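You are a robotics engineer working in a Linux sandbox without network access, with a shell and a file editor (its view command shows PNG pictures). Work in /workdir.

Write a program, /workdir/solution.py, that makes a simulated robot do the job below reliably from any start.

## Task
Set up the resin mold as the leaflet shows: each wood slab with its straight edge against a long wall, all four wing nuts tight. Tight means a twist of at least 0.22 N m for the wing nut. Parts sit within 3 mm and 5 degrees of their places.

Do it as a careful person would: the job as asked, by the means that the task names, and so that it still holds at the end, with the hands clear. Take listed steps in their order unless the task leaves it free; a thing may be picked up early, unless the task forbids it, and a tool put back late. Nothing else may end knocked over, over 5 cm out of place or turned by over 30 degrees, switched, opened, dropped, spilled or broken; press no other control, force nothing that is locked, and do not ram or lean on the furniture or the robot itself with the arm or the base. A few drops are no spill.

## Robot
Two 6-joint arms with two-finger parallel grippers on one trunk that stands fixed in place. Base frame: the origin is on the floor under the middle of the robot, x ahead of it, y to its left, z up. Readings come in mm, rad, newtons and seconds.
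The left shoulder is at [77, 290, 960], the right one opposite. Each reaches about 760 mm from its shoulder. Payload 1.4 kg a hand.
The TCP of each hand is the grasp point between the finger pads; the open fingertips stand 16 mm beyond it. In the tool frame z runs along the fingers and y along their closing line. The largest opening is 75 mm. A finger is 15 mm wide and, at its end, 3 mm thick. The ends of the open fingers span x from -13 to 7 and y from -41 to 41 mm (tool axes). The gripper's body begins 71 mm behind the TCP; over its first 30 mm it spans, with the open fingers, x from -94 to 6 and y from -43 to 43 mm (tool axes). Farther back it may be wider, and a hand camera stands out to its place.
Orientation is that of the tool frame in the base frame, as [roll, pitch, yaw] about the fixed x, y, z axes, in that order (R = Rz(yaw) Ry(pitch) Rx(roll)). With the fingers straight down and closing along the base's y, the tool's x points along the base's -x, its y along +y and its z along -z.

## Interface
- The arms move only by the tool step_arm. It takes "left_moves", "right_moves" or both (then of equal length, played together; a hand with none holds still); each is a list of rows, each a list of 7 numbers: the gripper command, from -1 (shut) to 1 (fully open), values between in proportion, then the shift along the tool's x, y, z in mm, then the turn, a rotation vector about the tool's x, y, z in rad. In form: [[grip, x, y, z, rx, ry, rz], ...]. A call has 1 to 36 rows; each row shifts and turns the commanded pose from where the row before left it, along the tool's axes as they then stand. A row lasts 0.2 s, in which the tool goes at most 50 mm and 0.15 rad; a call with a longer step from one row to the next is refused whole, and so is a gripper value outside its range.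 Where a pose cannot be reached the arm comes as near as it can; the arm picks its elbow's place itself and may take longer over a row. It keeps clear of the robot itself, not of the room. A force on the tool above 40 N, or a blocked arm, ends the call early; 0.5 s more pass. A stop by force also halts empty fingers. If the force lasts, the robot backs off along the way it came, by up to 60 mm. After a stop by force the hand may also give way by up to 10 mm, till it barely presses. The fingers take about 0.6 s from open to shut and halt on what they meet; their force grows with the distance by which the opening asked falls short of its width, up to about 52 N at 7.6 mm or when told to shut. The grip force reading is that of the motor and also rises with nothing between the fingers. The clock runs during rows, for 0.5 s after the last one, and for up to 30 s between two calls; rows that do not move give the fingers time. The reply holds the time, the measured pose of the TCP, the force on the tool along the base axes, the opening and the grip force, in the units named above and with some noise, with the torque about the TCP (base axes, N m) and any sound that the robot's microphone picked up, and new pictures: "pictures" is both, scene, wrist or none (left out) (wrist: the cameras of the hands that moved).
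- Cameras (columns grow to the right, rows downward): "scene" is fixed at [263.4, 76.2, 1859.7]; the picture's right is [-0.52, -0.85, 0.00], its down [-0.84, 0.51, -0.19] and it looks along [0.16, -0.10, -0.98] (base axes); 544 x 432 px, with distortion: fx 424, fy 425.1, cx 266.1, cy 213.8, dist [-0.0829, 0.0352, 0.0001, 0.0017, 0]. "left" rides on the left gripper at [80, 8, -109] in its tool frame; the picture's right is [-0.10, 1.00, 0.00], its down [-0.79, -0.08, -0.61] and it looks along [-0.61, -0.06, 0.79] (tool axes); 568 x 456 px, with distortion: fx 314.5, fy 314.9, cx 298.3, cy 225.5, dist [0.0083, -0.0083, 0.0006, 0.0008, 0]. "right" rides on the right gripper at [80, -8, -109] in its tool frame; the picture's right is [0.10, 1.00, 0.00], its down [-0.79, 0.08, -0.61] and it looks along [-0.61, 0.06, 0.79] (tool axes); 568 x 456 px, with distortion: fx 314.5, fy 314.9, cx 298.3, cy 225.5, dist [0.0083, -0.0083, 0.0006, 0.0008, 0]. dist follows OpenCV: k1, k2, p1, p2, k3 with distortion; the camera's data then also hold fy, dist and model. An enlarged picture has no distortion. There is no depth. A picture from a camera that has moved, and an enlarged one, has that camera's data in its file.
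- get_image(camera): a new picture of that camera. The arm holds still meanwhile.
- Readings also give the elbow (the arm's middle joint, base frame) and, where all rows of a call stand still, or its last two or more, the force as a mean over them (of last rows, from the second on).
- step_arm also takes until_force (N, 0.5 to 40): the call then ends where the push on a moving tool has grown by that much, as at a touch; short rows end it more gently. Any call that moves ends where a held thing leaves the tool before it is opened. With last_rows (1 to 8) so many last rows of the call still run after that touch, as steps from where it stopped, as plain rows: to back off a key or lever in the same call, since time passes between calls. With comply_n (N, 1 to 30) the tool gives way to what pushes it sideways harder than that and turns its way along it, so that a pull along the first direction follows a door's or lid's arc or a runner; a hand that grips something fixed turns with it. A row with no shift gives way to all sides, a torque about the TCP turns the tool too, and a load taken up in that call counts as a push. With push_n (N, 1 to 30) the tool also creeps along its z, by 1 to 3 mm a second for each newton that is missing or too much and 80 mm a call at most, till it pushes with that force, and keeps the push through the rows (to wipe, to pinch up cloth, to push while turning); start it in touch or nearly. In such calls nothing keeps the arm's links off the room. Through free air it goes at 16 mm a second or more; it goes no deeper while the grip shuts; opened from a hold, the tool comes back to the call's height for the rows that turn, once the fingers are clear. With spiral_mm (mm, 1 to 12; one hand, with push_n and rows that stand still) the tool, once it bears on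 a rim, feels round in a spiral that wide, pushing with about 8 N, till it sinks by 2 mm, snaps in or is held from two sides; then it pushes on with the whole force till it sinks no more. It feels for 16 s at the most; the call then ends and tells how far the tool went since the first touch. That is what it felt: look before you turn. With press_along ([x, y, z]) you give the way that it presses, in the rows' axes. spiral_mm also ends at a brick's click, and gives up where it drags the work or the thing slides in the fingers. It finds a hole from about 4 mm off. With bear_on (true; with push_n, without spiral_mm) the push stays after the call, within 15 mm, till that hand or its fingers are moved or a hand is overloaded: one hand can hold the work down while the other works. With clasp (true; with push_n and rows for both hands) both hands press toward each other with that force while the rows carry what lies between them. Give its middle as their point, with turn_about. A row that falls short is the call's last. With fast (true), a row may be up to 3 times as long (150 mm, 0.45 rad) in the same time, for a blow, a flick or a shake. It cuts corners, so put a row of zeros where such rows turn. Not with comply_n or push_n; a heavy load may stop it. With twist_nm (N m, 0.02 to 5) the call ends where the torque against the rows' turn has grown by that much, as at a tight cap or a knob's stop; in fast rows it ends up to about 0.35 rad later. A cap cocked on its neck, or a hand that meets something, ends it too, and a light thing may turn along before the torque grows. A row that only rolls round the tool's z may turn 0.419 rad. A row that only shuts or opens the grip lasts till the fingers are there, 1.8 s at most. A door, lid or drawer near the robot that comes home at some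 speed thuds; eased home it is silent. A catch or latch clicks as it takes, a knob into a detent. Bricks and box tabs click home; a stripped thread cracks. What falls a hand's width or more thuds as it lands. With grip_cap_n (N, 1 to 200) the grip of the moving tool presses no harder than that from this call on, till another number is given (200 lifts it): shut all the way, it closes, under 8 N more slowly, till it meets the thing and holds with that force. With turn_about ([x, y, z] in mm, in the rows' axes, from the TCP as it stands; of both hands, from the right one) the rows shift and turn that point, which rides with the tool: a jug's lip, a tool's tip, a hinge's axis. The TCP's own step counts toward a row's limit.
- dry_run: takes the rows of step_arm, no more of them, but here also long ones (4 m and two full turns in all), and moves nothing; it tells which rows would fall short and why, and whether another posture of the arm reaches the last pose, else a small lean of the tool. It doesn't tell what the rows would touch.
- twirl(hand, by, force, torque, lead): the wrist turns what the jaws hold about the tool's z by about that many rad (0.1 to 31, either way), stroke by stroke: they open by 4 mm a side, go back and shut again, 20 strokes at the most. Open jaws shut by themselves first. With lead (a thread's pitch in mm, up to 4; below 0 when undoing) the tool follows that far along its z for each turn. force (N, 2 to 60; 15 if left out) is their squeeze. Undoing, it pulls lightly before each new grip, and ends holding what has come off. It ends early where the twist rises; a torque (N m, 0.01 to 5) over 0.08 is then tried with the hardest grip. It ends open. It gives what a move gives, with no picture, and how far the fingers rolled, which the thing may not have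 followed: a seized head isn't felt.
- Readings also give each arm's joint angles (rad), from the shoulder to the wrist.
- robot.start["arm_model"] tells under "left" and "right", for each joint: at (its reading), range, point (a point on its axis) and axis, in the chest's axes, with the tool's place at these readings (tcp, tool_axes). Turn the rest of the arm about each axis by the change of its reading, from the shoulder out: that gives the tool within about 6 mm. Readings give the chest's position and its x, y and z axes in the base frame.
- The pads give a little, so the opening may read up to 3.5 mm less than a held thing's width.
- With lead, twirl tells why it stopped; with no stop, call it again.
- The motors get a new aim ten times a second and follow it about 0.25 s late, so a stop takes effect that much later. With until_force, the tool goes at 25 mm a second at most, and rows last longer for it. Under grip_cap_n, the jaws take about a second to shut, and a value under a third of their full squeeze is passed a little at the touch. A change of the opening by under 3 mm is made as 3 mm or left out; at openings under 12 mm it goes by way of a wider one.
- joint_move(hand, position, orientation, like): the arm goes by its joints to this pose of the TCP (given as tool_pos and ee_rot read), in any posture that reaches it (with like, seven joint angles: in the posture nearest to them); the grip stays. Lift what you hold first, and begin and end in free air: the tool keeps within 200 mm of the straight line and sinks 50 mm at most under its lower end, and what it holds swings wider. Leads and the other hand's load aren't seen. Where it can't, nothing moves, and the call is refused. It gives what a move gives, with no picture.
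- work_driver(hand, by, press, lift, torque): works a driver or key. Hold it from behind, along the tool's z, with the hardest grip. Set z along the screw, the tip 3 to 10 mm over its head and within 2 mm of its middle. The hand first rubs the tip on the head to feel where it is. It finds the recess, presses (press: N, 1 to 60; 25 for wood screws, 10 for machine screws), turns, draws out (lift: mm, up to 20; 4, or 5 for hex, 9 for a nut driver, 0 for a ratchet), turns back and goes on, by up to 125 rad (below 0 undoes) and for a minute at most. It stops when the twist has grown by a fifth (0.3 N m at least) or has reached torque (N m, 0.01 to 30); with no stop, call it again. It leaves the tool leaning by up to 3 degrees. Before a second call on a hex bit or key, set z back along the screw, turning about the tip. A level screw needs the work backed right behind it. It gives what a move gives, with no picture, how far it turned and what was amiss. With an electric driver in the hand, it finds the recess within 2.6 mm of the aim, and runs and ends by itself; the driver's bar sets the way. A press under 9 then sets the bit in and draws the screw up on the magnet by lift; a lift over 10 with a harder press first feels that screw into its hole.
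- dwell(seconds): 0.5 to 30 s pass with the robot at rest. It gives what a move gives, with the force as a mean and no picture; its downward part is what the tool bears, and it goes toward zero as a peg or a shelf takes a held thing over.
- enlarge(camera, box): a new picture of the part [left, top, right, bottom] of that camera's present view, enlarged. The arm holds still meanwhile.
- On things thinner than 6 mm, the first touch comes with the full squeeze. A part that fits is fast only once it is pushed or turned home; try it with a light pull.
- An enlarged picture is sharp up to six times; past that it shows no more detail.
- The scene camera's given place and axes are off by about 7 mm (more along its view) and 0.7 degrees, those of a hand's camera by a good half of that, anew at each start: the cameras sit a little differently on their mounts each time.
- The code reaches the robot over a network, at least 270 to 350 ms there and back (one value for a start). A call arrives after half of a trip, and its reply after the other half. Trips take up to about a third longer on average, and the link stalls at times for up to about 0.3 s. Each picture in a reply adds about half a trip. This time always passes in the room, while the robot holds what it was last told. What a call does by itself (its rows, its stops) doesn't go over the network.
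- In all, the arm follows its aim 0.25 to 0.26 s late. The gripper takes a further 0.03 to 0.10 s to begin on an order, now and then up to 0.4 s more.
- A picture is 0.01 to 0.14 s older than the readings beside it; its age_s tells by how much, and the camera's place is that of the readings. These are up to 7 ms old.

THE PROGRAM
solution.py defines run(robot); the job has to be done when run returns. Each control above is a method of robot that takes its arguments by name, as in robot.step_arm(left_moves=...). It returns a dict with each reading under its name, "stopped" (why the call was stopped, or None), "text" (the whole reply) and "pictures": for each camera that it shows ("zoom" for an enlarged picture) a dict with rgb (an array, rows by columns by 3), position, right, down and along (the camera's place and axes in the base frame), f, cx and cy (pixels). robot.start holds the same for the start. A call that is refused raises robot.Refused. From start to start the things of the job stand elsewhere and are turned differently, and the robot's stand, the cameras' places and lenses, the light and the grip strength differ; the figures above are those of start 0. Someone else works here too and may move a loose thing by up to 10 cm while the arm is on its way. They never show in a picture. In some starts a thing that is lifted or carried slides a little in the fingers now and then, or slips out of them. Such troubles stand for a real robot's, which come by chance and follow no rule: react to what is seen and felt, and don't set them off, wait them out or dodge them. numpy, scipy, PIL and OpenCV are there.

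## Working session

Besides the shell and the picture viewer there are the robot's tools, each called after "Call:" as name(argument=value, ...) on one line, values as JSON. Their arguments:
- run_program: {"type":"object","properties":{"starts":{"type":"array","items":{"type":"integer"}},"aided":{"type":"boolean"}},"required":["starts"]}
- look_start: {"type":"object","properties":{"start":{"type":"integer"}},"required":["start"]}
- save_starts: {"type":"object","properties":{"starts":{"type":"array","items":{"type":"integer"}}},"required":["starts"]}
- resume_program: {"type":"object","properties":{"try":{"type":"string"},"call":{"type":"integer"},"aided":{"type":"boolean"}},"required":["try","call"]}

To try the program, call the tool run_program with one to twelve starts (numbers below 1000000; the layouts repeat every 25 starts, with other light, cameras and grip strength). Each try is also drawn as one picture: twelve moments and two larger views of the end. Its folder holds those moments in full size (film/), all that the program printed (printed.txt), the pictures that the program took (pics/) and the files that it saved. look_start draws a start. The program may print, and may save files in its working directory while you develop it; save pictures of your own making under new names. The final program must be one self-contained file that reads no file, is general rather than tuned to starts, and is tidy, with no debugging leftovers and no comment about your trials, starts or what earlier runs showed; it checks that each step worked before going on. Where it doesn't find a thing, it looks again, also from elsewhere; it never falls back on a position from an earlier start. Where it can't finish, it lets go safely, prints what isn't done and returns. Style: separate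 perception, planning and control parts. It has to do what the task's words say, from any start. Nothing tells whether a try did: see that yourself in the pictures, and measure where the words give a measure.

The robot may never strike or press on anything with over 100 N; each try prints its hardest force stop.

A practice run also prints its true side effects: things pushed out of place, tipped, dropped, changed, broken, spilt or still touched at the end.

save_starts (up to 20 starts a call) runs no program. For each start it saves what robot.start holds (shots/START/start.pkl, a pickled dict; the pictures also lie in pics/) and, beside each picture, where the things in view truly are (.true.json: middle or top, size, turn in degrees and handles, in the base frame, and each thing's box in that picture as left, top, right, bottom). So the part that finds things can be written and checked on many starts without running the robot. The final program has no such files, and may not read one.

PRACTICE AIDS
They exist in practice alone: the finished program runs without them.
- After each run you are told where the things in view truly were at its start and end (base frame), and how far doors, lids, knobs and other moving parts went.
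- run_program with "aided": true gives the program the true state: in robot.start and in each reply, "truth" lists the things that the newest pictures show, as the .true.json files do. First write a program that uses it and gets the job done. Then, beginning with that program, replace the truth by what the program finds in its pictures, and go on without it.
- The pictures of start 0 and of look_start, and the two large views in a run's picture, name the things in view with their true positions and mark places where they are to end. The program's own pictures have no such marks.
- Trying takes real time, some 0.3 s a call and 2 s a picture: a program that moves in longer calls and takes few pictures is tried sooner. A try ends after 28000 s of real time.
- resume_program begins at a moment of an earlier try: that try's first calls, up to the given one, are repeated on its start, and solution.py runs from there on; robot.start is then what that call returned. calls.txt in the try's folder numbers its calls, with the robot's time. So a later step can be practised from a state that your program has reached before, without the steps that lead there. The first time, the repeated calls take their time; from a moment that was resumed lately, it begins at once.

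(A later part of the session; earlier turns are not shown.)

```bash
cd /workdir; cp dev/final_058.py solution.py; for s in 179 117 128 134; do echo == $s; grep MISHAP runs/064_start$s/log.txt | cut -c1-100; sed -n '/STEP 3/,$p' runs/064_start$s/log.txt | grep -E "plan|line|work|home|mounted" | cut -c1-100; done; python dev/t57.py $(ls -d runs/064* | cut -d/ -f2)
```

```text
== 179
103 plan short wall left True 0.0 [428.8 285.3] [426.  110.9]
110   line [-1.1 -0.8  0.7  0.   0.1  0.2]
111   work [-2.4 -1.4 -3.4 -0.   0.2  0.3]
112   work [  0.8  -0.7 -10.6  -0.6   0.3   0.1]
113   home [-0.2 -1.4 -1.1 -0.2 -0.1  0.4]
116   mounted short wall [ 0.   0.4  0.  -0.   0.  -0.3] 82.7 1.0 0
116 plan short wall right True 0.0 [ 402.9 -238.7] [ 420.5 -121.2]
124   line [ 1.8 -0.1  0.4  0.2 -0.4  0.1]
125   line [-1.4 -0.2 -1.3 -0.4  0.2 -0.3]
126   work [-2.6 -0.7 -8.4 -0.3  0.7  0.1]
127   home [-1.6 -0.3  1.1 -0.4  0.3  0.4]
130   mounted short wall [ 0.  -0.3 -0.   0.  -0.   0.4] 174.3 1.0 0
== 117
101 plan short wall left True 0.0 [399.1 259.6] [420.6 119.3]
110   line [-0.1  0.3  0.5 -0.1 -0.   0. ]
111   work [ 0.8 -2.2 -9.8 -0.4 -0.2  0.3]
112   home [ 0.7 -1.1 -0.5 -0.1 -0.1  0.2]
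115   mounted short wall [ 0.  -0.1 -0.   0.   0.  -0.1] 172.3 1.0 0
115 plan short wall right True 0.0 [ 422.2 -240.1] [ 424.6 -112.5]
124   line [-0.3  0.8  0.5 -0.2  0.   0.1]
125   work [ -2.3   0.2 -10.2  -0.1   0.4   0.1]
126   home [ 0.   0.1 -0.3 -0.1 -0.  -0. ]
129   mounted short wall [-0.  -0.6 -0.   0.  -0.   0.1] 88.7 0.9 0
== 128
 26 MISHAP the left arm was stopped: stopped in row 17 (left hand): the held thing left the tool; th
 81 MISHAP the long wall did not go in
169 plan short wall left True 0.0 [472.3 286.8] [428.6 208.7]
176   line [-0.9  0.1 -1.7  0.1  0.2 -0.1]
177   work [-1.   1.3 -8.8  0.4 -0.   0.3]
178   home [-0.5  0.8 -0.5  0.2 -0.1  0.4]
181   mounted short wall [-0.  -0.5 -0.  -0.  -0.  -0. ] 170.1 1.0 0
181 plan short wall right True 0.2 [ 427.5 -240.9] [430.8 -22.4]
190   line [ 0.6  2.8  1.6  0.3 -0.2  0.4]
191   line [-1.8 -1.8 -4.3 -0.4  0.   0.1]
192   line [-0.7 -1.1 -1.6 -0.   0.3 -0.1]
193   work [-1.2  0.8 -7.1 -0.2  0.5  0.4]
194   home [ 1.8 -0.9 -0.1 -0.2  0.   0.2]
197   mounted short wall [-0.  -0.4 -0.   0.  -0.  -0. ] 163.3 1.0 0
== 134
114 MISHAP the left arm was stopped: stopped in row 1 (left hand): the held thing left the tool; the
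108 plan short wall left True 0.0 [496.6 235.3] [421.2 166.2]
124 plan short wall left True 0.0 [496. 234.] [421.3 166.3]
132   line [1.4 0.6 1.5 0.2 0.1 0. ]
133   line [-0.7  0.1 -0.9 -0.1  0.1  0. ]
134   work [ 1.5 -1.1 -9.4  0.  -0.3  0.1]
135   home [ 0.7 -1.1 -0.6 -0.1 -0.1  0.2]
138   mounted short wall [ 0.  -0.9 -0.   0.  -0.   0. ] 164.9 1.0 0
138 plan short wall left True 0.7 [407.6 259.4] [424.6 -65.5]
147   line [-0.7  3.3 -2.   0.5  0.4  0.2]
148   line [ 2.1  1.  -1.4  0.1 -0.1 -0.2]
149   line [ 0.3  0.7 -2.   0.2  0.1 -0.2]
150   work [-0.8  2.2 -2.9  0.   0.5  0.1]
151   work [ 0.1  2.4 -3.9  0.3  0.9  0.2]
152   work [  1.1   1.5 -14.3   1.    1.    0.2]
153   home [-0.4  0.1 -1.6  0.   0.  -0.2]
156   mounted short wall [-0.  -0.2  0.   0.  -0.  -0.1] 140.7 1.0 0
1 8 len 2526 <20: 0.00 <50: 0.00 detours 0 end margins [ 69.3 129.3 148.2] height [118.3 119.3 145.1]
2 14 len 3589 <20: 0.01 <50: 0.04 detours 0 end margins [ 45.9  70.2 122.5] height [ 79.6 120.1 145.5]
3 5 len 747 <20: 0.00 <50: 0.00 detours 0 end margins [78.6 80.2 84. ] height [ 79.5  80.2 101.3]
4 4 len 988 <20: 0.00 <50: 0.00 detours 0 end margins [73.7 78.6 82.4] height [ 78.3  80.5 113.3]
0.004078907412306071 0.018958154235653564
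```

```bash
cd /workdir && ls && python dev/final.py && wc -l solution.py && diff <(cat solution.py) dev/final_058.py | wc -l
```

```text
dev
old
pics
runs
shots
solution.py
src
src_033
src_037
src_040
src_047
src_048
src_054
src_058
src_before_righting
src_notch
start0
view
unused run
unused local edges _eye
unused top set()
undefined set()
2792 lines
2791 solution.py
168
```

```bash
cd /workdir && cp solution.py dev/final_065.py && cp -r src src_065 && diff dev/final_058.py solution.py
```

```text
1092a1093,1104
> def notch_contrast(view, lens, wall, blockers):
>     """How much more a long wall's top changes its tint where the notches belong than across from them."""
>     total, side = 0.0, (LONG_WALL.width - NOTCH_DEPTH) / 2
>     for x in (-NOTCH_X, NOTCH_X):
>         spots = apply(wall.pose, at_height([(x + dx, y) for y in (side, 0, -side) for dx in (-3, 0, 3)], WALL_HEIGHT))
>         pixels = view.project(apply(inv(lens), spots))
>         if view.shows(pixels).all() and not hidden(lens[:3, 3], spots, blockers).any():
>             notch, middle, across = tint(view.sample(pixels)).reshape(3, 3, 3).mean(axis=1)
>             total += norm(notch - middle) - norm(across - middle)
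>     return total
> 
> 
1271,1273c1283,1294
<     def drop_missing(self):
<         """Gives up the loose parts that should have shown well in the last fit, and did not."""
<         missing = [body for body in self.loose() if body.seen > 0.12 * len(body.shape.rim) + 25 and body.support < 0.3]
---
>     def facing(self, sight, body):
>         """1 if a long wall's notches show on the side where they are believed to be, -1 if on the other, else 0."""
>         if body.shape is not LONG_WALL or body.support < 0.6:
>             return 0
>         blockers = self.blockers(sight, body)
>         contrast = sum(notch_contrast(view, sight.camera.pose, body, blockers) for view in sight.views)
>         return np.sign(contrast) * (abs(contrast) > 0.25)
> 
>     def drop_missing(self, sight):
>         """Gives up the loose parts that should have shown well in the last fit and did not, or show turned round."""
>         missing = [body for body in self.loose() if self.facing(sight, body) < 0
>                    or (body.seen > 0.12 * len(body.shape.rim) + 25 and body.support < 0.3)]
1321c1342,1343
<         quality, place = quality - shape.lookalike * unlikely - (nut and grain > 1.7), body.state
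---
>         unclear = grain > 1.7 if nut else shape is LONG_WALL and self.facing(sight, body) < 1
>         quality, place = quality - shape.lookalike * unlikely - unclear, body.state
1428a1451
> BRINK = 80.0  # a part that falls this near the table's edge may go over it
1490,1493c1513,1521
< def route(hand, relief, points, goal):
<     """Joint readings that lead from where the hand is to the goal, with the points clear of everything."""
<     first, last = hand.joints, hand.joints_for(goal)
<     ends = [hand.pose, goal]
---
> def peril(world, points):
>     """How far the points are into the brink of the table: 0 is clear of it, 1 is at the edge."""
>     return np.maximum(0, 1 - world.on_table(points) / BRINK)
> 
> 
> def route(world, arm, goal):
>     """Joint readings that lead the hand to the goal clear of everything, and keep what it holds over the table."""
>     hand, relief, points = arm.hand, Relief(world), arm.points()
>     first, last, ends = hand.joints, hand.joints_for(goal), [hand.pose, goal]
1495,1497c1523,1527
<     ways = [[]]
<     for height, radius in itertools.product((80, 100, 120, 145, 180), (np.inf, 420, 320)):
<         vias = [drawn_in(hand, raised(end, max(0, relief.level + height - end[2, 3])), radius) for end in ends]
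---
>     ways, detours = [[]], [(0, np.inf), (0, 420), (0, 320)] + [(BRINK, np.inf)] * (arm.load is not None)
>     for height, (inland, radius) in itertools.product((80, 100, 120, 145, 180), detours):
>         vias = [shifted(end, (inland * peril(world, [end[:3, 3]])[0] if inland else 0, 0,
>                               max(0, relief.level + height - end[2, 3]))) for end in ends]
>         vias = [drawn_in(hand, via, radius) for via in vias]
1501a1532,1542
>     def poses(way):
>         return [hand.pose_at(joints) for a, b in zip([first, *way], [*way, last])
>                 for joints in np.linspace(a, b, 2 + int(np.abs((b - a) * [30, 20, 20, 15, 15, 8]).max()))]
> 
>     def cost(way):
>         length = np.abs(np.diff([first, *way, last], axis=0)).sum() + 0.1 * len(way)
>         if arm.load is None:
>             return length
>         track = np.array([apply(tool, arm.load.state[:3, 3]) for tool in poses(way)])
>         return length + norm(np.diff(track, axis=0), axis=1) @ peril(world, track[1:]) ** 2 / 40
> 
1504,1508c1545,1547
<         for a, b in zip([first, *way], [*way, last]):
<             for joints in np.linspace(a, b, 2 + int(np.abs((b - a) * [30, 20, 20, 15, 15, 8]).max())):
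<                 tool = hand.pose_at(joints)
<                 wanted = min(25, *(gap - 2 + 0.15 * norm(tool[:3, 3] - end[:3, 3]) for gap, end in zip(tight, ends)))
<                 worst = max(worst, wanted - relief.clearance(apply(tool, points), 12))
---
>         for tool in poses(way):
>             wanted = min(25, *(gap - 2 + 0.15 * norm(tool[:3, 3] - end[:3, 3]) for gap, end in zip(tight, ends)))
>             worst = max(worst, wanted - relief.clearance(apply(tool, points), 12))
1511c1550
<     ways.sort(key=lambda way: np.abs(np.diff([first, *way, last], axis=0)).sum() + 0.1 * len(way))
---
>     ways.sort(key=cost)
1626c1665
< def plan_stop(relief, body, places, firsts, seconds, best):
---
> def plan_stop(world, body, places, firsts, seconds, best):
1635,1636c1674,1676
<     for place in sorted(places, key=lambda place: norm(place[:2, 3] - body.pose[:2, 3])):
<         toll = 2 + norm(place[:2, 3] - body.pose[:2, 3]) / 250
---
>     relief, spots = Relief(world, [body]), np.reshape([place[:2, 3] for place in places], (-1, 2))
>     tolls = 2 + norm(spots - body.pose[:2, 3], axis=1) / 250 + 3 * peril(world, spots) ** 2
>     for toll, place in sorted(zip(tolls, places), key=lambda entry: entry[0]):
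1663,1664c1703,1704
<     best = (plan_stop(others, body, places, best_few(starts, 8), best_few(ends, 8), best)
<             or plan_stop(others, body, places, best_few(starts, 60), best_few(ends, 60), None))
---
>     best = (plan_stop(world, body, places, best_few(starts, 8), best_few(ends, 8), best)
>             or plan_stop(world, body, places, best_few(starts, 60), best_few(ends, 60), None))
1668c1708
<         best = plan_stop(others, body, places, best_few(starts, 60), {}, None)
---
>         best = plan_stop(world, body, places, best_few(starts, 60), {}, None)
2107c2147
<             missing = world.drop_missing()
---
>             missing = world.drop_missing(sight)
2122c2162
<             world.drop_missing()
---
>             world.drop_missing(sight)
2160c2200
<             arm.travel(route(arm.hand, Relief(self.world), arm.points(), tool), **QUICK)
---
>             arm.travel(route(self.world, arm, tool), **QUICK)
2168,2169c2208
<         relief, points = Relief(self.world), arm.points()
<         above = hover(arm.hand, relief, points, tool, least)
---
>         above = hover(arm.hand, Relief(self.world), arm.points(), tool, least)
2172c2211
<         arm.travel(route(arm.hand, relief, points, above), look=True, **({} if arm.load else QUICK))
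---
>         arm.travel(route(self.world, arm, above), look=True, **({} if arm.load else QUICK))
2204c2243,2244
<         if watched is body and body.parent is not None and not world.confirms(body, least):
---
>         maybe_other = shape is LONG_WALL and norm((body.pose - expected)[:3, 3]) > 15  # it may face the other way
>         if watched is body and body.parent is not None and (maybe_other or not world.confirms(body, least)):
2284c2324
<         taker.travel(route(taker.hand, Relief(self.world), taker.points(), slid(tool, z=-70)))
---
>         taker.travel(route(self.world, taker, slid(tool, z=-70)))
2325c2365
<             return strain(arm.hand, arm.carrying(place)) + norm(way)
---
>             return strain(arm.hand, arm.carrying(place)) + norm(way) + 2 * peril(self.world, [place[:3, 3]])[0]
2426c2466
<         body = arm.load
---
>         world, body = self.world, arm.load
2429,2432c2469,2472
<         for other in self.world.mounted():
<             self.world.belief.loosen(other, on_plane(0.25, 0.1))
<         self.world.attach(body, self.base, local, play)
<         self.world.belief.loosen(self.base, on_plane(1.5, 0.5))
---
>         for other in world.mounted():
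>             world.belief.loosen(other, on_plane(0.25, 0.1))
>         world.attach(body, self.base, local, play)
>         world.belief.loosen(self.base, on_plane(1.5, 0.5))
2434,2436c2474,2479
<         self.look(arm, {self.base: on_plane(6, 3)} | ({body: 3 * play} if body.shape in SLAB_PLACES else {}))
<         if body.seen > 40 and body.support < 0.35:
<             self.world.lose(body, fallen=True)
---
>         sight = self.look(arm, {self.base: on_plane(6, 3)} | ({body: 3 * play} if body.shape in SLAB_PLACES else {}))
>         astray = body.seen > 40 and body.support < 0.35
>         if body.shape is LONG_WALL and not astray:
>             astray = (world.facing(sight, body) or world.facing(self.survey(), body)) < 0
>         if astray:
>             world.lose(body, fallen=True)
```

Call:
run_program(starts=[184,185,186,187,188,189,190,191,192,193,194,195], aided=false)

```text
start 184: the program ran to its end; ended at 1709 s after 629 calls; force stops 0; side effects: none; picture: runs/065_start184/film.png
truly, at the start (base frame, mm): long mold wall middle [565.0, 259.0, 753.0], turned 2.0 degrees; short mold wall middle [387.0, 249.0, 753.0], turned 7.0 degrees; walnut slab middle [490.0, -151.0, 749.0], turned 5.0 degrees; clamp bar middle [461.0, 549.0, 749.0], turned -99.0 degrees; long mold wall middle [609.0, 316.0, 753.0], turned 3.0 degrees; short mold wall middle [372.0, 74.0, 753.0], turned -11.0 degrees; maple slab middle [612.0, -244.0, 749.0], turned 1.0 degrees; clamp bar middle [617.0, 412.0, 749.0], turned -121.0 degrees; wing nut middle [397.0, -333.0, 750.0], turned 25.0 degrees; wing nut middle [563.0, -306.0, 750.0], turned 161.0 degrees; wing nut middle [509.0, -408.0, 750.0], turned 56.0 degrees; wing nut middle [617.0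, -415.0, 750.0], turned 107.0 degrees; mold base middle [570.0, 50.0, 772.0], turned -90.0 degrees
truly, at the end (base frame, mm): long mold wall middle [480.0, 57.0, 768.0], turned -93.0 degrees; short mold wall middle [567.0, 169.0, 768.0], turned -93.0 degrees; walnut slab middle [515.0, 54.0, 764.0], turned -93.0 degrees; clamp bar middle [564.0, 114.0, 782.0], turned -93.0 degrees; long mold wall middle [643.0, 49.0, 768.0], turned 87.0 degrees; short mold wall middle [555.0, -63.0, 768.0], turned 87.0 degrees; maple slab middle [608.0, 49.0, 764.0], turned 87.0 degrees; clamp bar middle [558.0, -6.0, 782.0], turned -92.0 degrees; wing nut middle [639.0, -10.0, 801.0], turned 44.0 degrees; wing nut middle [478.0, -2.0, 801.0], turned -138.0 degrees; wing nut middle [484.0, 118.0, 801.0], turned 64.0 degrees; wing nut middle [646.0, 110.0, 801.0], turned 59.0 degrees

start 185: the program ran to its end; ended at 1654 s after 582 calls; force stops 0; side effects: none; picture: runs/065_start185/film.png
truly, at the start (base frame, mm): long mold wall middle [607.0, 182.0, 753.0], turned 4.0 degrees; short mold wall middle [413.0, 159.0, 753.0], turned -32.0 degrees; walnut slab middle [535.0, -201.0, 749.0], turned -2.0 degrees; clamp bar middle [488.0, 310.0, 749.0], turned -89.0 degrees; long mold wall middle [617.0, 244.0, 753.0], turned 4.0 degrees; short mold wall middle [388.0, -37.0, 753.0], turned -12.0 degrees; maple slab middle [514.0, -285.0, 749.0], turned -172.0 degrees; clamp bar middle [633.0, 399.0, 749.0], turned 12.0 degrees; wing nut middle [419.0, -360.0, 750.0], turned 110.0 degrees; wing nut middle [511.0, -370.0, 750.0], turned 45.0 degrees; wing nut middle [460.0, -391.0, 750.0], turned -84.0 degrees; wing nut middle [688.0, -369.0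, 750.0], turned 64.0 degrees; mold base middle [570.0, 0.0, 772.0], turned -90.0 degrees
truly, at the end (base frame, mm): long mold wall middle [644.0, 2.0, 768.0], turned 87.0 degrees; short mold wall middle [570.0, 122.0, 768.0], turned -93.0 degrees; walnut slab middle [516.0, 8.0, 764.0], turned -93.0 degrees; clamp bar middle [566.0, 68.0, 782.0], turned -93.0 degrees; long mold wall middle [481.0, 11.0, 768.0], turned -93.0 degrees; short mold wall middle [556.0, -109.0, 768.0], turned -93.0 degrees; maple slab middle [610.0, 5.0, 764.0], turned 87.0 degrees; clamp bar middle [559.0, -53.0, 782.0], turned 87.0 degrees; wing nut middle [479.0, -48.0, 801.0], turned -143.0 degrees; wing nut middle [485.0, 72.0, 801.0], turned 60.0 degrees; wing nut middle [647.0, 63.0, 801.0], turned 57.0 degrees; wing nut middle [640.0, -57.0, 801.0], turned 38.0 degrees

start 186: the program ran to its end; ended at 1411 s after 475 calls; force stops 0; side effects: none; picture: runs/065_start186/film.png
truly, at the start (base frame, mm): long mold wall middle [559.0, 241.0, 753.0], turned -10.0 degrees; short mold wall middle [425.0, 108.0, 753.0], turned 4.0 degrees; walnut slab middle [550.0, -138.0, 749.0], turned -3.0 degrees; clamp bar middle [454.0, 372.0, 749.0], turned -92.0 degrees; long mold wall middle [514.0, 309.0, 753.0], turned -1.0 degrees; short mold wall middle [407.0, -58.0, 753.0], turned -172.0 degrees; maple slab middle [578.0, -242.0, 749.0], turned 8.0 degrees; clamp bar middle [628.0, 438.0, 749.0], turned 163.0 degrees; wing nut middle [425.0, -253.0, 750.0], turned -31.0 degrees; wing nut middle [523.0, -315.0, 750.0], turned 175.0 degrees; wing nut middle [593.0, -317.0, 750.0], turned 158.0 degrees; wing nut middle [759.0, -298.0, 750.0],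 turned -77.0 degrees; mold base middle [570.0, 50.0, 772.0], turned -90.0 degrees
truly, at the end (base frame, mm): long mold wall middle [477.0, 59.0, 768.0], turned -94.0 degrees; short mold wall middle [566.0, 169.0, 768.0], turned 86.0 degrees; walnut slab middle [512.0, 55.0, 764.0], turned -94.0 degrees; clamp bar middle [562.0, 115.0, 782.0], turned -94.0 degrees; long mold wall middle [640.0, 48.0, 768.0], turned 86.0 degrees; short mold wall middle [551.0, -62.0, 768.0], turned 86.0 degrees; maple slab middle [606.0, 50.0, 764.0], turned 86.0 degrees; clamp bar middle [555.0, -6.0, 782.0], turned 86.0 degrees; wing nut middle [482.0, 120.0, 801.0], turned 65.0 degrees; wing nut middle [474.0, 0.0, 801.0], turned -143.0 degrees; wing nut middle [644.0, 109.0, 801.0], turned -121.0 degrees; wing nut middle [636.0, -11.0, 801.0], turned -138.0 degrees

start 187: the program ran to its end; ended at 1415 s after 472 calls; force stops 0; side effects: none; picture: runs/065_start187/film.png
truly, at the start (base frame, mm): long mold wall middle [560.0, 338.0, 753.0], turned -2.0 degrees; short mold wall middle [378.0, 234.0, 753.0], turned -154.0 degrees; walnut slab middle [554.0, -55.0, 749.0], turned -5.0 degrees; clamp bar middle [574.0, 505.0, 749.0], turned 87.0 degrees; long mold wall middle [531.0, 404.0, 753.0], turned -172.0 degrees; short mold wall middle [385.0, 47.0, 753.0], turned 6.0 degrees; maple slab middle [500.0, -156.0, 749.0], turned 3.0 degrees; clamp bar middle [554.0, 592.0, 749.0], turned 108.0 degrees; wing nut middle [412.0, -330.0, 750.0], turned -178.0 degrees; wing nut middle [473.0, -235.0, 750.0], turned -64.0 degrees; wing nut middle [672.0, -317.0, 750.0], turned 65.0 degrees; wing nut middle [776.0, -189.0, 750.0], turned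 -18.0 degrees; mold base middle [570.0, 150.0, 772.0], turned -90.0 degrees
truly, at the end (base frame, mm): long mold wall middle [487.0, 152.0, 768.0], turned -92.0 degrees; short mold wall middle [572.0, 265.0, 768.0], turned -92.0 degrees; walnut slab middle [522.0, 149.0, 764.0], turned -92.0 degrees; clamp bar middle [571.0, 208.0, 782.0], turned 88.0 degrees; long mold wall middle [650.0, 145.0, 768.0], turned 88.0 degrees; short mold wall middle [563.0, 32.0, 768.0], turned -92.0 degrees; maple slab middle [615.0, 146.0, 764.0], turned 88.0 degrees; clamp bar middle [566.0, 90.0, 782.0], turned 88.0 degrees; wing nut middle [485.0, 92.0, 801.0], turned -140.0 degrees; wing nut middle [490.0, 212.0, 801.0], turned -118.0 degrees; wing nut middle [652.0, 206.0, 801.0], turned 60.0 degrees; wing nut middle [647.0, 86.0, 801.0], turned 44.0 degrees

start 188: the program ran to its end; ended at 1886 s after 596 calls; force stops 0; side effects: none; picture: runs/065_start188/film.png
truly, at the start (base frame, mm): long mold wall middle [499.0, 396.0, 753.0], turned -5.0 degrees; short mold wall middle [372.0, 279.0, 753.0], turned 7.0 degrees; walnut slab middle [527.0, -14.0, 749.0], turned -1.0 degrees; clamp bar middle [407.0, 540.0, 749.0], turned 91.0 degrees; long mold wall middle [533.0, 470.0, 753.0], turned 3.0 degrees; short mold wall middle [382.0, 54.0, 753.0], turned 4.0 degrees; maple slab middle [544.0, -100.0, 749.0], turned 4.0 degrees; clamp bar middle [468.0, 600.0, 749.0], turned 78.0 degrees; wing nut middle [357.0, -194.0, 750.0], turned 20.0 degrees; wing nut middle [508.0, -202.0, 750.0], turned 116.0 degrees; wing nut middle [494.0, -291.0, 750.0], turned -34.0 degrees; wing nut middle [570.0, -256.0, 750.0], turned -116.0 degrees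; mold base middle [520.0, 200.0, 772.0], turned -90.0 degrees
truly, at the end (base frame, mm): long mold wall middle [594.0, 193.0, 768.0], turned 87.0 degrees; short mold wall middle [505.0, 81.0, 768.0], turned -93.0 degrees; walnut slab middle [466.0, 198.0, 764.0], turned -93.0 degrees; clamp bar middle [515.0, 256.0, 782.0], turned 87.0 degrees; long mold wall middle [431.0, 202.0, 768.0], turned -93.0 degrees; short mold wall middle [518.0, 313.0, 768.0], turned 87.0 degrees; maple slab middle [559.0, 193.0, 764.0], turned 87.0 degrees; clamp bar middle [510.0, 137.0, 782.0], turned 87.0 degrees; wing nut middle [435.0, 261.0, 801.0], turned 47.0 degrees; wing nut middle [429.0, 141.0, 801.0], turned 22.0 degrees; wing nut middle [597.0, 252.0, 801.0], turned 48.0 degrees; wing nut middle [590.0, 133.0, 801.0], turned -149.0 degrees

start 189: the program ran to its end; ended at 1425 s after 504 calls; force stops 0; side effects: none; picture: runs/065_start189/film.png
truly, at the start (base frame, mm): long mold wall middle [550.0, 189.0, 753.0], turned -4.0 degrees; short mold wall middle [358.0, 82.0, 753.0], turned -175.0 degrees; walnut slab middle [537.0, -209.0, 749.0], turned -4.0 degrees; clamp bar middle [596.0, 336.0, 749.0], turned -89.0 degrees; long mold wall middle [562.0, 255.0, 753.0], turned -172.0 degrees; short mold wall middle [402.0, -79.0, 753.0], turned 153.0 degrees; maple slab middle [524.0, -295.0, 749.0], turned 3.0 degrees; clamp bar middle [556.0, 407.0, 749.0], turned 98.0 degrees; wing nut middle [451.0, -400.0, 750.0], turned 132.0 degrees; wing nut middle [524.0, -378.0, 750.0], turned -15.0 degrees; wing nut middle [616.0, -407.0, 750.0], turned -79.0 degrees; wing nut middle [767.0, -304.0, 750.0], turned 125.0 degrees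; mold base middle [570.0, 0.0, 772.0], turned -90.0 degrees
truly, at the end (base frame, mm): long mold wall middle [483.0, 7.0, 768.0], turned -92.0 degrees; short mold wall middle [569.0, 120.0, 768.0], turned 88.0 degrees; walnut slab middle [519.0, 4.0, 764.0], turned -92.0 degrees; clamp bar middle [562.0, -56.0, 782.0], turned -92.0 degrees; long mold wall middle [647.0, 1.0, 768.0], turned 88.0 degrees; short mold wall middle [560.0, -112.0, 768.0], turned 88.0 degrees; maple slab middle [612.0, 3.0, 764.0], turned 88.0 degrees; clamp bar middle [567.0, 65.0, 782.0], turned 88.0 degrees; wing nut middle [486.0, 67.0, 801.0], turned -120.0 degrees; wing nut middle [482.0, -53.0, 801.0], turned 34.0 degrees; wing nut middle [648.0, 62.0, 801.0], turned 55.0 degrees; wing nut middle [644.0, -58.0, 801.0], turned 36.0 degrees

start 190: the program ran to its end; ended at 724 s after 246 calls; force stops 1, the hardest at 42 N; side effects: river end0 on the floor; picture: runs/065_start190/film.png
truly, at the start (base frame, mm): long mold wall middle [555.0, 245.0, 753.0], turned -1.0 degrees; short mold wall middle [379.0, 129.0, 753.0], turned 151.0 degrees; walnut slab middle [562.0, -168.0, 749.0], turned -2.0 degrees; clamp bar middle [526.0, 381.0, 749.0], turned 83.0 degrees; long mold wall middle [550.0, 308.0, 753.0], turned 0.0 degrees; short mold wall middle [371.0, -89.0, 753.0], turned -164.0 degrees; maple slab middle [552.0, -251.0, 749.0], turned 1.0 degrees; clamp bar middle [664.0, 495.0, 749.0], turned -102.0 degrees; wing nut middle [381.0, -411.0, 750.0], turned -91.0 degrees; wing nut middle [404.0, -331.0, 750.0], turned -75.0 degrees; wing nut middle [545.0, -332.0, 750.0], turned 171.0 degrees; wing nut middle [565.0, -439.0,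 750.0], turned -55.0 degrees; mold base middle [570.0, 50.0, 772.0], turned -90.0 degrees
truly, at the end (base frame, mm): long mold wall middle [406.0, 166.0, 767.0], turned -91.0 degrees; short mold wall middle [189.0, 334.0, 6.0], turned -59.0 degrees; walnut slab middle [562.0, -168.0, 749.0], turned -2.0 degrees; clamp bar middle [527.0, 385.0, 749.0], turned 78.0 degrees; long mold wall middle [418.0, 366.0, 751.0], turned 162.0 degrees; short mold wall middle [371.0, -89.0, 753.0], turned -164.0 degrees; maple slab middle [552.0, -251.0, 749.0], turned 1.0 degrees; clamp bar middle [664.0, 495.0, 749.0], turned -102.0 degrees; wing nut middle [381.0, -411.0, 750.0], turned -91.0 degrees; wing nut middle [404.0, -331.0, 750.0], turned -75.0 degrees; wing nut middle [545.0, -332.0, 750.0], turned 171.0 degrees; wing nut middle [565.0, -439.0, 750.0], turned -55.0 degrees; mold base middle [384.0, 203.0, 771.0], turned -174.0 degrees
Not done, as the long wall is not in its place: the near long wall, the far long wall, a short wall, a short wall, the walnut slab, the walnut slab against its wall, the maple slab, the maple slab against its wall, a clamp bar, a clamp bar, a wing nut, a wing nut, a wing nut, a wing nut, putting the mold back

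start 191: the program ran to its end; ended at 1502 s after 537 calls; force stops 0; side effects: none; picture: runs/065_start191/film.png
truly, at the start (base frame, mm): long mold wall middle [554.0, 198.0, 753.0], turned -2.0 degrees; short mold wall middle [374.0, 88.0, 753.0], turned 10.0 degrees; walnut slab middle [536.0, -198.0, 749.0], turned 3.0 degrees; clamp bar middle [556.0, 315.0, 749.0], turned -90.0 degrees; long mold wall middle [526.0, 264.0, 753.0], turned 0.0 degrees; short mold wall middle [400.0, -128.0, 753.0], turned -3.0 degrees; maple slab middle [478.0, -305.0, 749.0], turned -15.0 degrees; clamp bar middle [672.0, 430.0, 749.0], turned -148.0 degrees; wing nut middle [417.0, -479.0, 750.0], turned -152.0 degrees; wing nut middle [521.0, -431.0, 750.0], turned -105.0 degrees; wing nut middle [687.0, -356.0, 750.0], turned 21.0 degrees; wing nut middle [751.0, -314.0, 750.0], turned -135.0 degrees
truly, at the end (base frame, mm): long mold wall middle [486.0, 1.0, 768.0], turned -92.0 degrees; short mold wall middle [570.0, 114.0, 768.0], turned 88.0 degrees; walnut slab middle [521.0, -2.0, 764.0], turned -92.0 degrees; clamp bar middle [569.0, 60.0, 782.0], turned -92.0 degrees; long mold wall middle [649.0, -5.0, 768.0], turned 88.0 degrees; short mold wall middle [563.0, -118.0, 768.0], turned -92.0 degrees; maple slab middle [614.0, -3.0, 764.0], turned 88.0 degrees; clamp bar middle [565.0, -62.0, 782.0], turned -92.0 degrees; wing nut middle [484.0, -58.0, 801.0], turned -142.0 degrees; wing nut middle [488.0, 62.0, 801.0], turned -114.0 degrees; wing nut middle [646.0, -64.0, 801.0], turned 42.0 degrees; wing nut middle [650.0, 56.0, 801.0], turned 58.0 degrees

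start 192: the program ran to its end; ended at 1640 s after 561 calls; force stops 1, the hardest at 40 N; side effects: none; picture: runs/065_start192/film.png
truly, at the start (base frame, mm): long mold wall middle [517.0, 205.0, 753.0], turned 4.0 degrees; short mold wall middle [434.0, 28.0, 753.0], turned 5.0 degrees; walnut slab middle [537.0, -196.0, 749.0], turned -1.0 degrees; clamp bar middle [590.0, 336.0, 749.0], turned 105.0 degrees; long mold wall middle [556.0, 256.0, 753.0], turned 1.0 degrees; short mold wall middle [378.0, -89.0, 753.0], turned -10.0 degrees; maple slab middle [493.0, -289.0, 749.0], turned 1.0 degrees; clamp bar middle [466.0, 421.0, 749.0], turned 78.0 degrees; wing nut middle [408.0, -364.0, 750.0], turned -116.0 degrees; wing nut middle [474.0, -394.0, 750.0], turned -178.0 degrees; wing nut middle [596.0, -395.0, 750.0], turned 87.0 degrees; wing nut middle [723.0, -316.0, 750.0], turned 139.0 degrees; mold base middle [570.0, 0.0, 772.0], turned -90.0 degrees
truly, at the end (base frame, mm): long mold wall middle [646.0, -2.0, 768.0], turned 87.0 degrees; short mold wall middle [569.0, 118.0, 768.0], turned 87.0 degrees; walnut slab middle [518.0, 3.0, 764.0], turned -93.0 degrees; clamp bar middle [562.0, -58.0, 782.0], turned 88.0 degrees; long mold wall middle [483.0, 5.0, 768.0], turned -93.0 degrees; short mold wall middle [558.0, -114.0, 768.0], turned -93.0 degrees; maple slab middle [611.0, 1.0, 764.0], turned 87.0 degrees; clamp bar middle [567.0, 63.0, 782.0], turned 87.0 degrees; wing nut middle [486.0, 66.0, 801.0], turned -116.0 degrees; wing nut middle [481.0, -54.0, 801.0], turned -140.0 degrees; wing nut middle [648.0, 59.0, 801.0], turned -102.0 degrees; wing nut middle [643.0, -61.0, 801.0], turned -141.0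 degrees

start 193: the program ran to its end; ended at 1470 s after 515 calls; force stops 0; side effects: none; picture: runs/065_start193/film.png
truly, at the start (base frame, mm): long mold wall middle [515.0, 264.0, 753.0], turned 16.0 degrees; short mold wall middle [403.0, 126.0, 753.0], turned 7.0 degrees; walnut slab middle [559.0, -138.0, 749.0], turned -4.0 degrees; clamp bar middle [504.0, 527.0, 749.0], turned 71.0 degrees; long mold wall middle [534.0, 345.0, 753.0], turned 1.0 degrees; short mold wall middle [399.0, -57.0, 753.0], turned -1.0 degrees; maple slab middle [553.0, -231.0, 749.0], turned 5.0 degrees; clamp bar middle [605.0, 411.0, 749.0], turned -97.0 degrees; wing nut middle [407.0, -313.0, 750.0], turned -80.0 degrees; wing nut middle [492.0, -424.0, 750.0], turned 150.0 degrees; wing nut middle [557.0, -401.0, 750.0], turned -148.0 degrees; wing nut middle [566.0, -335.0, 750.0], turned -63.0 degrees; mold base middle [570.0, 50.0, 772.0], turned -90.0 degrees
truly, at the end (base frame, mm): long mold wall middle [643.0, 46.0, 768.0], turned 87.0 degrees; short mold wall middle [567.0, 166.0, 768.0], turned 87.0 degrees; walnut slab middle [515.0, 51.0, 764.0], turned -93.0 degrees; clamp bar middle [564.0, 112.0, 782.0], turned 87.0 degrees; long mold wall middle [480.0, 55.0, 768.0], turned -93.0 degrees; short mold wall middle [554.0, -65.0, 768.0], turned -93.0 degrees; maple slab middle [608.0, 47.0, 764.0], turned 87.0 degrees; clamp bar middle [557.0, -9.0, 782.0], turned -93.0 degrees; wing nut middle [483.0, 115.0, 801.0], turned -116.0 degrees; wing nut middle [477.0, -4.0, 801.0], turned -141.0 degrees; wing nut middle [645.0, 107.0, 801.0], turned -120.0 degrees; wing nut middle [639.0, -13.0, 801.0], turned 42.0 degrees

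start 194: the program ran to its end; ended at 1420 s after 501 calls; force stops 0; side effects: none; picture: runs/065_start194/film.png
truly, at the start (base frame, mm): long mold wall middle [524.0, 210.0, 753.0], turned -2.0 degrees; short mold wall middle [362.0, 83.0, 753.0], turned 3.0 degrees; walnut slab middle [471.0, -211.0, 749.0], turned 0.0 degrees; clamp bar middle [515.0, 324.0, 749.0], turned -93.0 degrees; long mold wall middle [555.0, 266.0, 753.0], turned 3.0 degrees; short mold wall middle [392.0, -96.0, 753.0], turned 5.0 degrees; maple slab middle [596.0, -311.0, 749.0], turned -2.0 degrees; clamp bar middle [691.0, 445.0, 749.0], turned -36.0 degrees; wing nut middle [502.0, -479.0, 750.0], turned -162.0 degrees; wing nut middle [563.0, -396.0, 750.0], turned 35.0 degrees; wing nut middle [712.0, -373.0, 750.0], turned 12.0 degrees; wing nut middle [642.0, -403.0, 750.0], turned -150.0 degrees; mold base middle [570.0, 0.0, 772.0], turned -90.0 degrees
truly, at the end (base frame, mm): long mold wall middle [639.0, -2.0, 768.0], turned 92.0 degrees; short mold wall middle [553.0, 110.0, 768.0], turned 92.0 degrees; walnut slab middle [512.0, -9.0, 764.0], turned -88.0 degrees; clamp bar middle [555.0, 55.0, 782.0], turned -88.0 degrees; long mold wall middle [477.0, -9.0, 768.0], turned -88.0 degrees; short mold wall middle [562.0, -122.0, 768.0], turned -88.0 degrees; maple slab middle [605.0, -3.0, 764.0], turned 92.0 degrees; clamp bar middle [561.0, -67.0, 782.0], turned -88.0 degrees; wing nut middle [475.0, 51.0, 801.0], turned -107.0 degrees; wing nut middle [479.0, -69.0, 801.0], turned 26.0 degrees; wing nut middle [641.0, -63.0, 801.0], turned 50.0 degrees; wing nut middle [636.0, 57.0, 801.0], turned -113.0 degrees

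start 195: the program ran to its end; ended at 1498 s after 492 calls; force stops 0; side effects: none; picture: runs/065_start195/film.png
truly, at the start (base frame, mm): long mold wall middle [495.0, 244.0, 753.0], turned -5.0 degrees; short mold wall middle [395.0, 125.0, 753.0], turned -15.0 degrees; walnut slab middle [534.0, -153.0, 749.0], turned -2.0 degrees; clamp bar middle [617.0, 468.0, 749.0], turned -90.0 degrees; long mold wall middle [575.0, 340.0, 753.0], turned -10.0 degrees; short mold wall middle [390.0, -40.0, 753.0], turned 7.0 degrees; maple slab middle [583.0, -230.0, 749.0], turned 1.0 degrees; clamp bar middle [561.0, 420.0, 749.0], turned -90.0 degrees; wing nut middle [504.0, -319.0, 750.0], turned -5.0 degrees; wing nut middle [511.0, -440.0, 750.0], turned -33.0 degrees; wing nut middle [676.0, -317.0, 750.0], turned 137.0 degrees; wing nut middle [526.0, -380.0, 750.0], turned 117.0 degrees; mold base middle [570.0, 50.0, 772.0], turned -90.0 degrees
truly, at the end (base frame, mm): long mold wall middle [487.0, 49.0, 768.0], turned -91.0 degrees; short mold wall middle [571.0, 164.0, 768.0], turned -91.0 degrees; walnut slab middle [522.0, 47.0, 764.0], turned -91.0 degrees; clamp bar middle [568.0, -12.0, 782.0], turned -92.0 degrees; long mold wall middle [650.0, 46.0, 768.0], turned 89.0 degrees; short mold wall middle [565.0, -69.0, 768.0], turned -91.0 degrees; maple slab middle [615.0, 47.0, 764.0], turned 89.0 degrees; clamp bar middle [569.0, 109.0, 782.0], turned -91.0 degrees; wing nut middle [488.0, 110.0, 801.0], turned 59.0 degrees; wing nut middle [650.0, 106.0, 801.0], turned 58.0 degrees; wing nut middle [648.0, -14.0, 801.0], turned -138.0 degrees; wing nut middle [486.0, -10.0, 801.0], turned 37.0 degrees
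```

```bash
cd /workdir && cat runs/065_start190/printed.txt; cat runs/065_start190/calls.txt | cut -c1-220 | head -150
```

```text
Not done, as the long wall is not in its place: the near long wall, the far long wall, a short wall, a short wall, the walnut slab, the walnut slab against its wall, the maple slab, the maple slab against its wall, a clamp bar, a clamp bar, a wing nut, a wing nut, a wing nut, a wing nut, putting the mold back
1 3.1 s step_arm
2 5.8 s step_arm
3 6.2 s get_image
4 6.9 s get_image
5 7.5 s enlarge
6 8.2 s enlarge
7 8.7 s enlarge
8 9.3 s enlarge
9 38.4 s step_arm
10 46.8 s step_arm
11 55.5 s step_arm
12 63.0 s step_arm
13 66.9 s step_arm
14 72.0 s step_arm
15 76.9 s step_arm
16 84.8 s step_arm
17 92.4 s step_arm
18 97.7 s step_arm
19 102.0 s step_arm
20 107.8 s step_arm
21 113.7 s step_arm
22 115.5 s step_arm
23 117.7 s step_arm
24 119.0 s step_arm
25 120.9 s step_arm
26 126.5 s step_arm
27 127.8 s step_arm
28 129.0 s step_arm
29 130.3 s step_arm
30 132.0 s step_arm
31 137.5 s step_arm
32 138.1 s get_image
33 138.6 s enlarge
34 139.1 s enlarge
35 139.7 s enlarge
36 140.3 s enlarge
37 159.4 s step_arm
38 162.7 s step_arm
39 164.4 s step_arm
40 166.3 s step_arm
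41 168.1 s step_arm
42 169.1 s step_arm
43 170.8 s step_arm
44 172.5 s step_arm
45 177.6 s step_arm
46 178.0 s get_image
47 178.6 s enlarge
48 179.1 s enlarge
49 179.8 s enlarge
50 180.4 s enlarge
51 200.2 s step_arm
52 202.8 s step_arm
53 204.3 s step_arm
54 205.9 s step_arm
55 208.2 s step_arm
56 209.7 s step_arm
57 211.0 s step_arm
58 213.2 s step_arm
59 218.4 s step_arm
60 219.7 s step_arm
61 220.8 s step_arm
62 222.6 s step_arm
63 225.6 s step_arm
64 228.4 s step_arm
65 230.6 s step_arm
66 231.6 s step_arm
67 232.7 s step_arm
68 234.4 s step_arm
69 237.1 s step_arm
70 239.6 s step_arm
71 242.3 s step_arm
72 243.7 s step_arm
73 245.1 s step_arm
74 247.5 s step_arm
75 248.7 s step_arm
76 249.9 s step_arm
77 251.8 s step_arm
78 255.7 s step_arm
79 256.1 s get_image
80 256.7 s enlarge
81 257.2 s enlarge
82 257.9 s enlarge
83 258.4 s enlarge
84 283.1 s step_arm
85 285.7 s dwell
86 286.0 s get_image
87 298.5 s step_arm
88 300.0 s step_arm
89 301.5 s step_arm
90 303.8 s step_arm
91 305.1 s step_arm
92 307.0 s step_arm
93 313.0 s step_arm
94 317.6 s step_arm
95 320.4 s step_arm
96 322.2 s step_arm
97 325.3 s step_arm
98 330.4 s step_arm
99 333.9 s step_arm
100 335.6 s step_arm
101 337.4 s step_arm
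102 338.7 s step_arm
103 340.7 s step_arm
104 343.2 s step_arm
105 346.8 s step_arm
106 349.8 s step_arm
107 351.7 s step_arm
108 355.0 s step_arm
109 360.0 s step_arm
110 363.7 s step_arm
111 365.4 s step_arm
112 367.1 s step_arm
113 368.4 s step_arm
114 370.3 s step_arm
115 371.5 s step_arm
116 372.7 s step_arm
117 374.6 s step_arm
118 380.3 s step_arm
119 382.8 s step_arm
120 384.7 s step_arm
121 385.8 s step_arm
122 387.0 s step_arm
123 388.9 s step_arm
124 394.7 s step_arm
125 395.1 s get_image
126 395.7 s enlarge
127 396.3 s enlarge
128 396.9 s enlarge
129 397.5 s enlarge
130 414.6 s step_arm
131 417.1 s dwell
132 417.5 s get_image
133 420.1 s step_arm
134 421.6 s step_arm
135 423.1 s step_arm
136 425.2 s step_arm
137 427.2 s step_arm
138 428.3 s step_arm
139 429.6 s step_arm
140 431.4 s step_arm
141 436.0 s step_arm
142 436.4 s get_image
143 437.1 s enlarge
144 437.6 s enlarge
145 438.2 s enlarge
146 438.8 s enlarge
147 460.9 s step_arm
148 463.6 s dwell
149 464.0 s get_image
150 466.0 s step_arm
```

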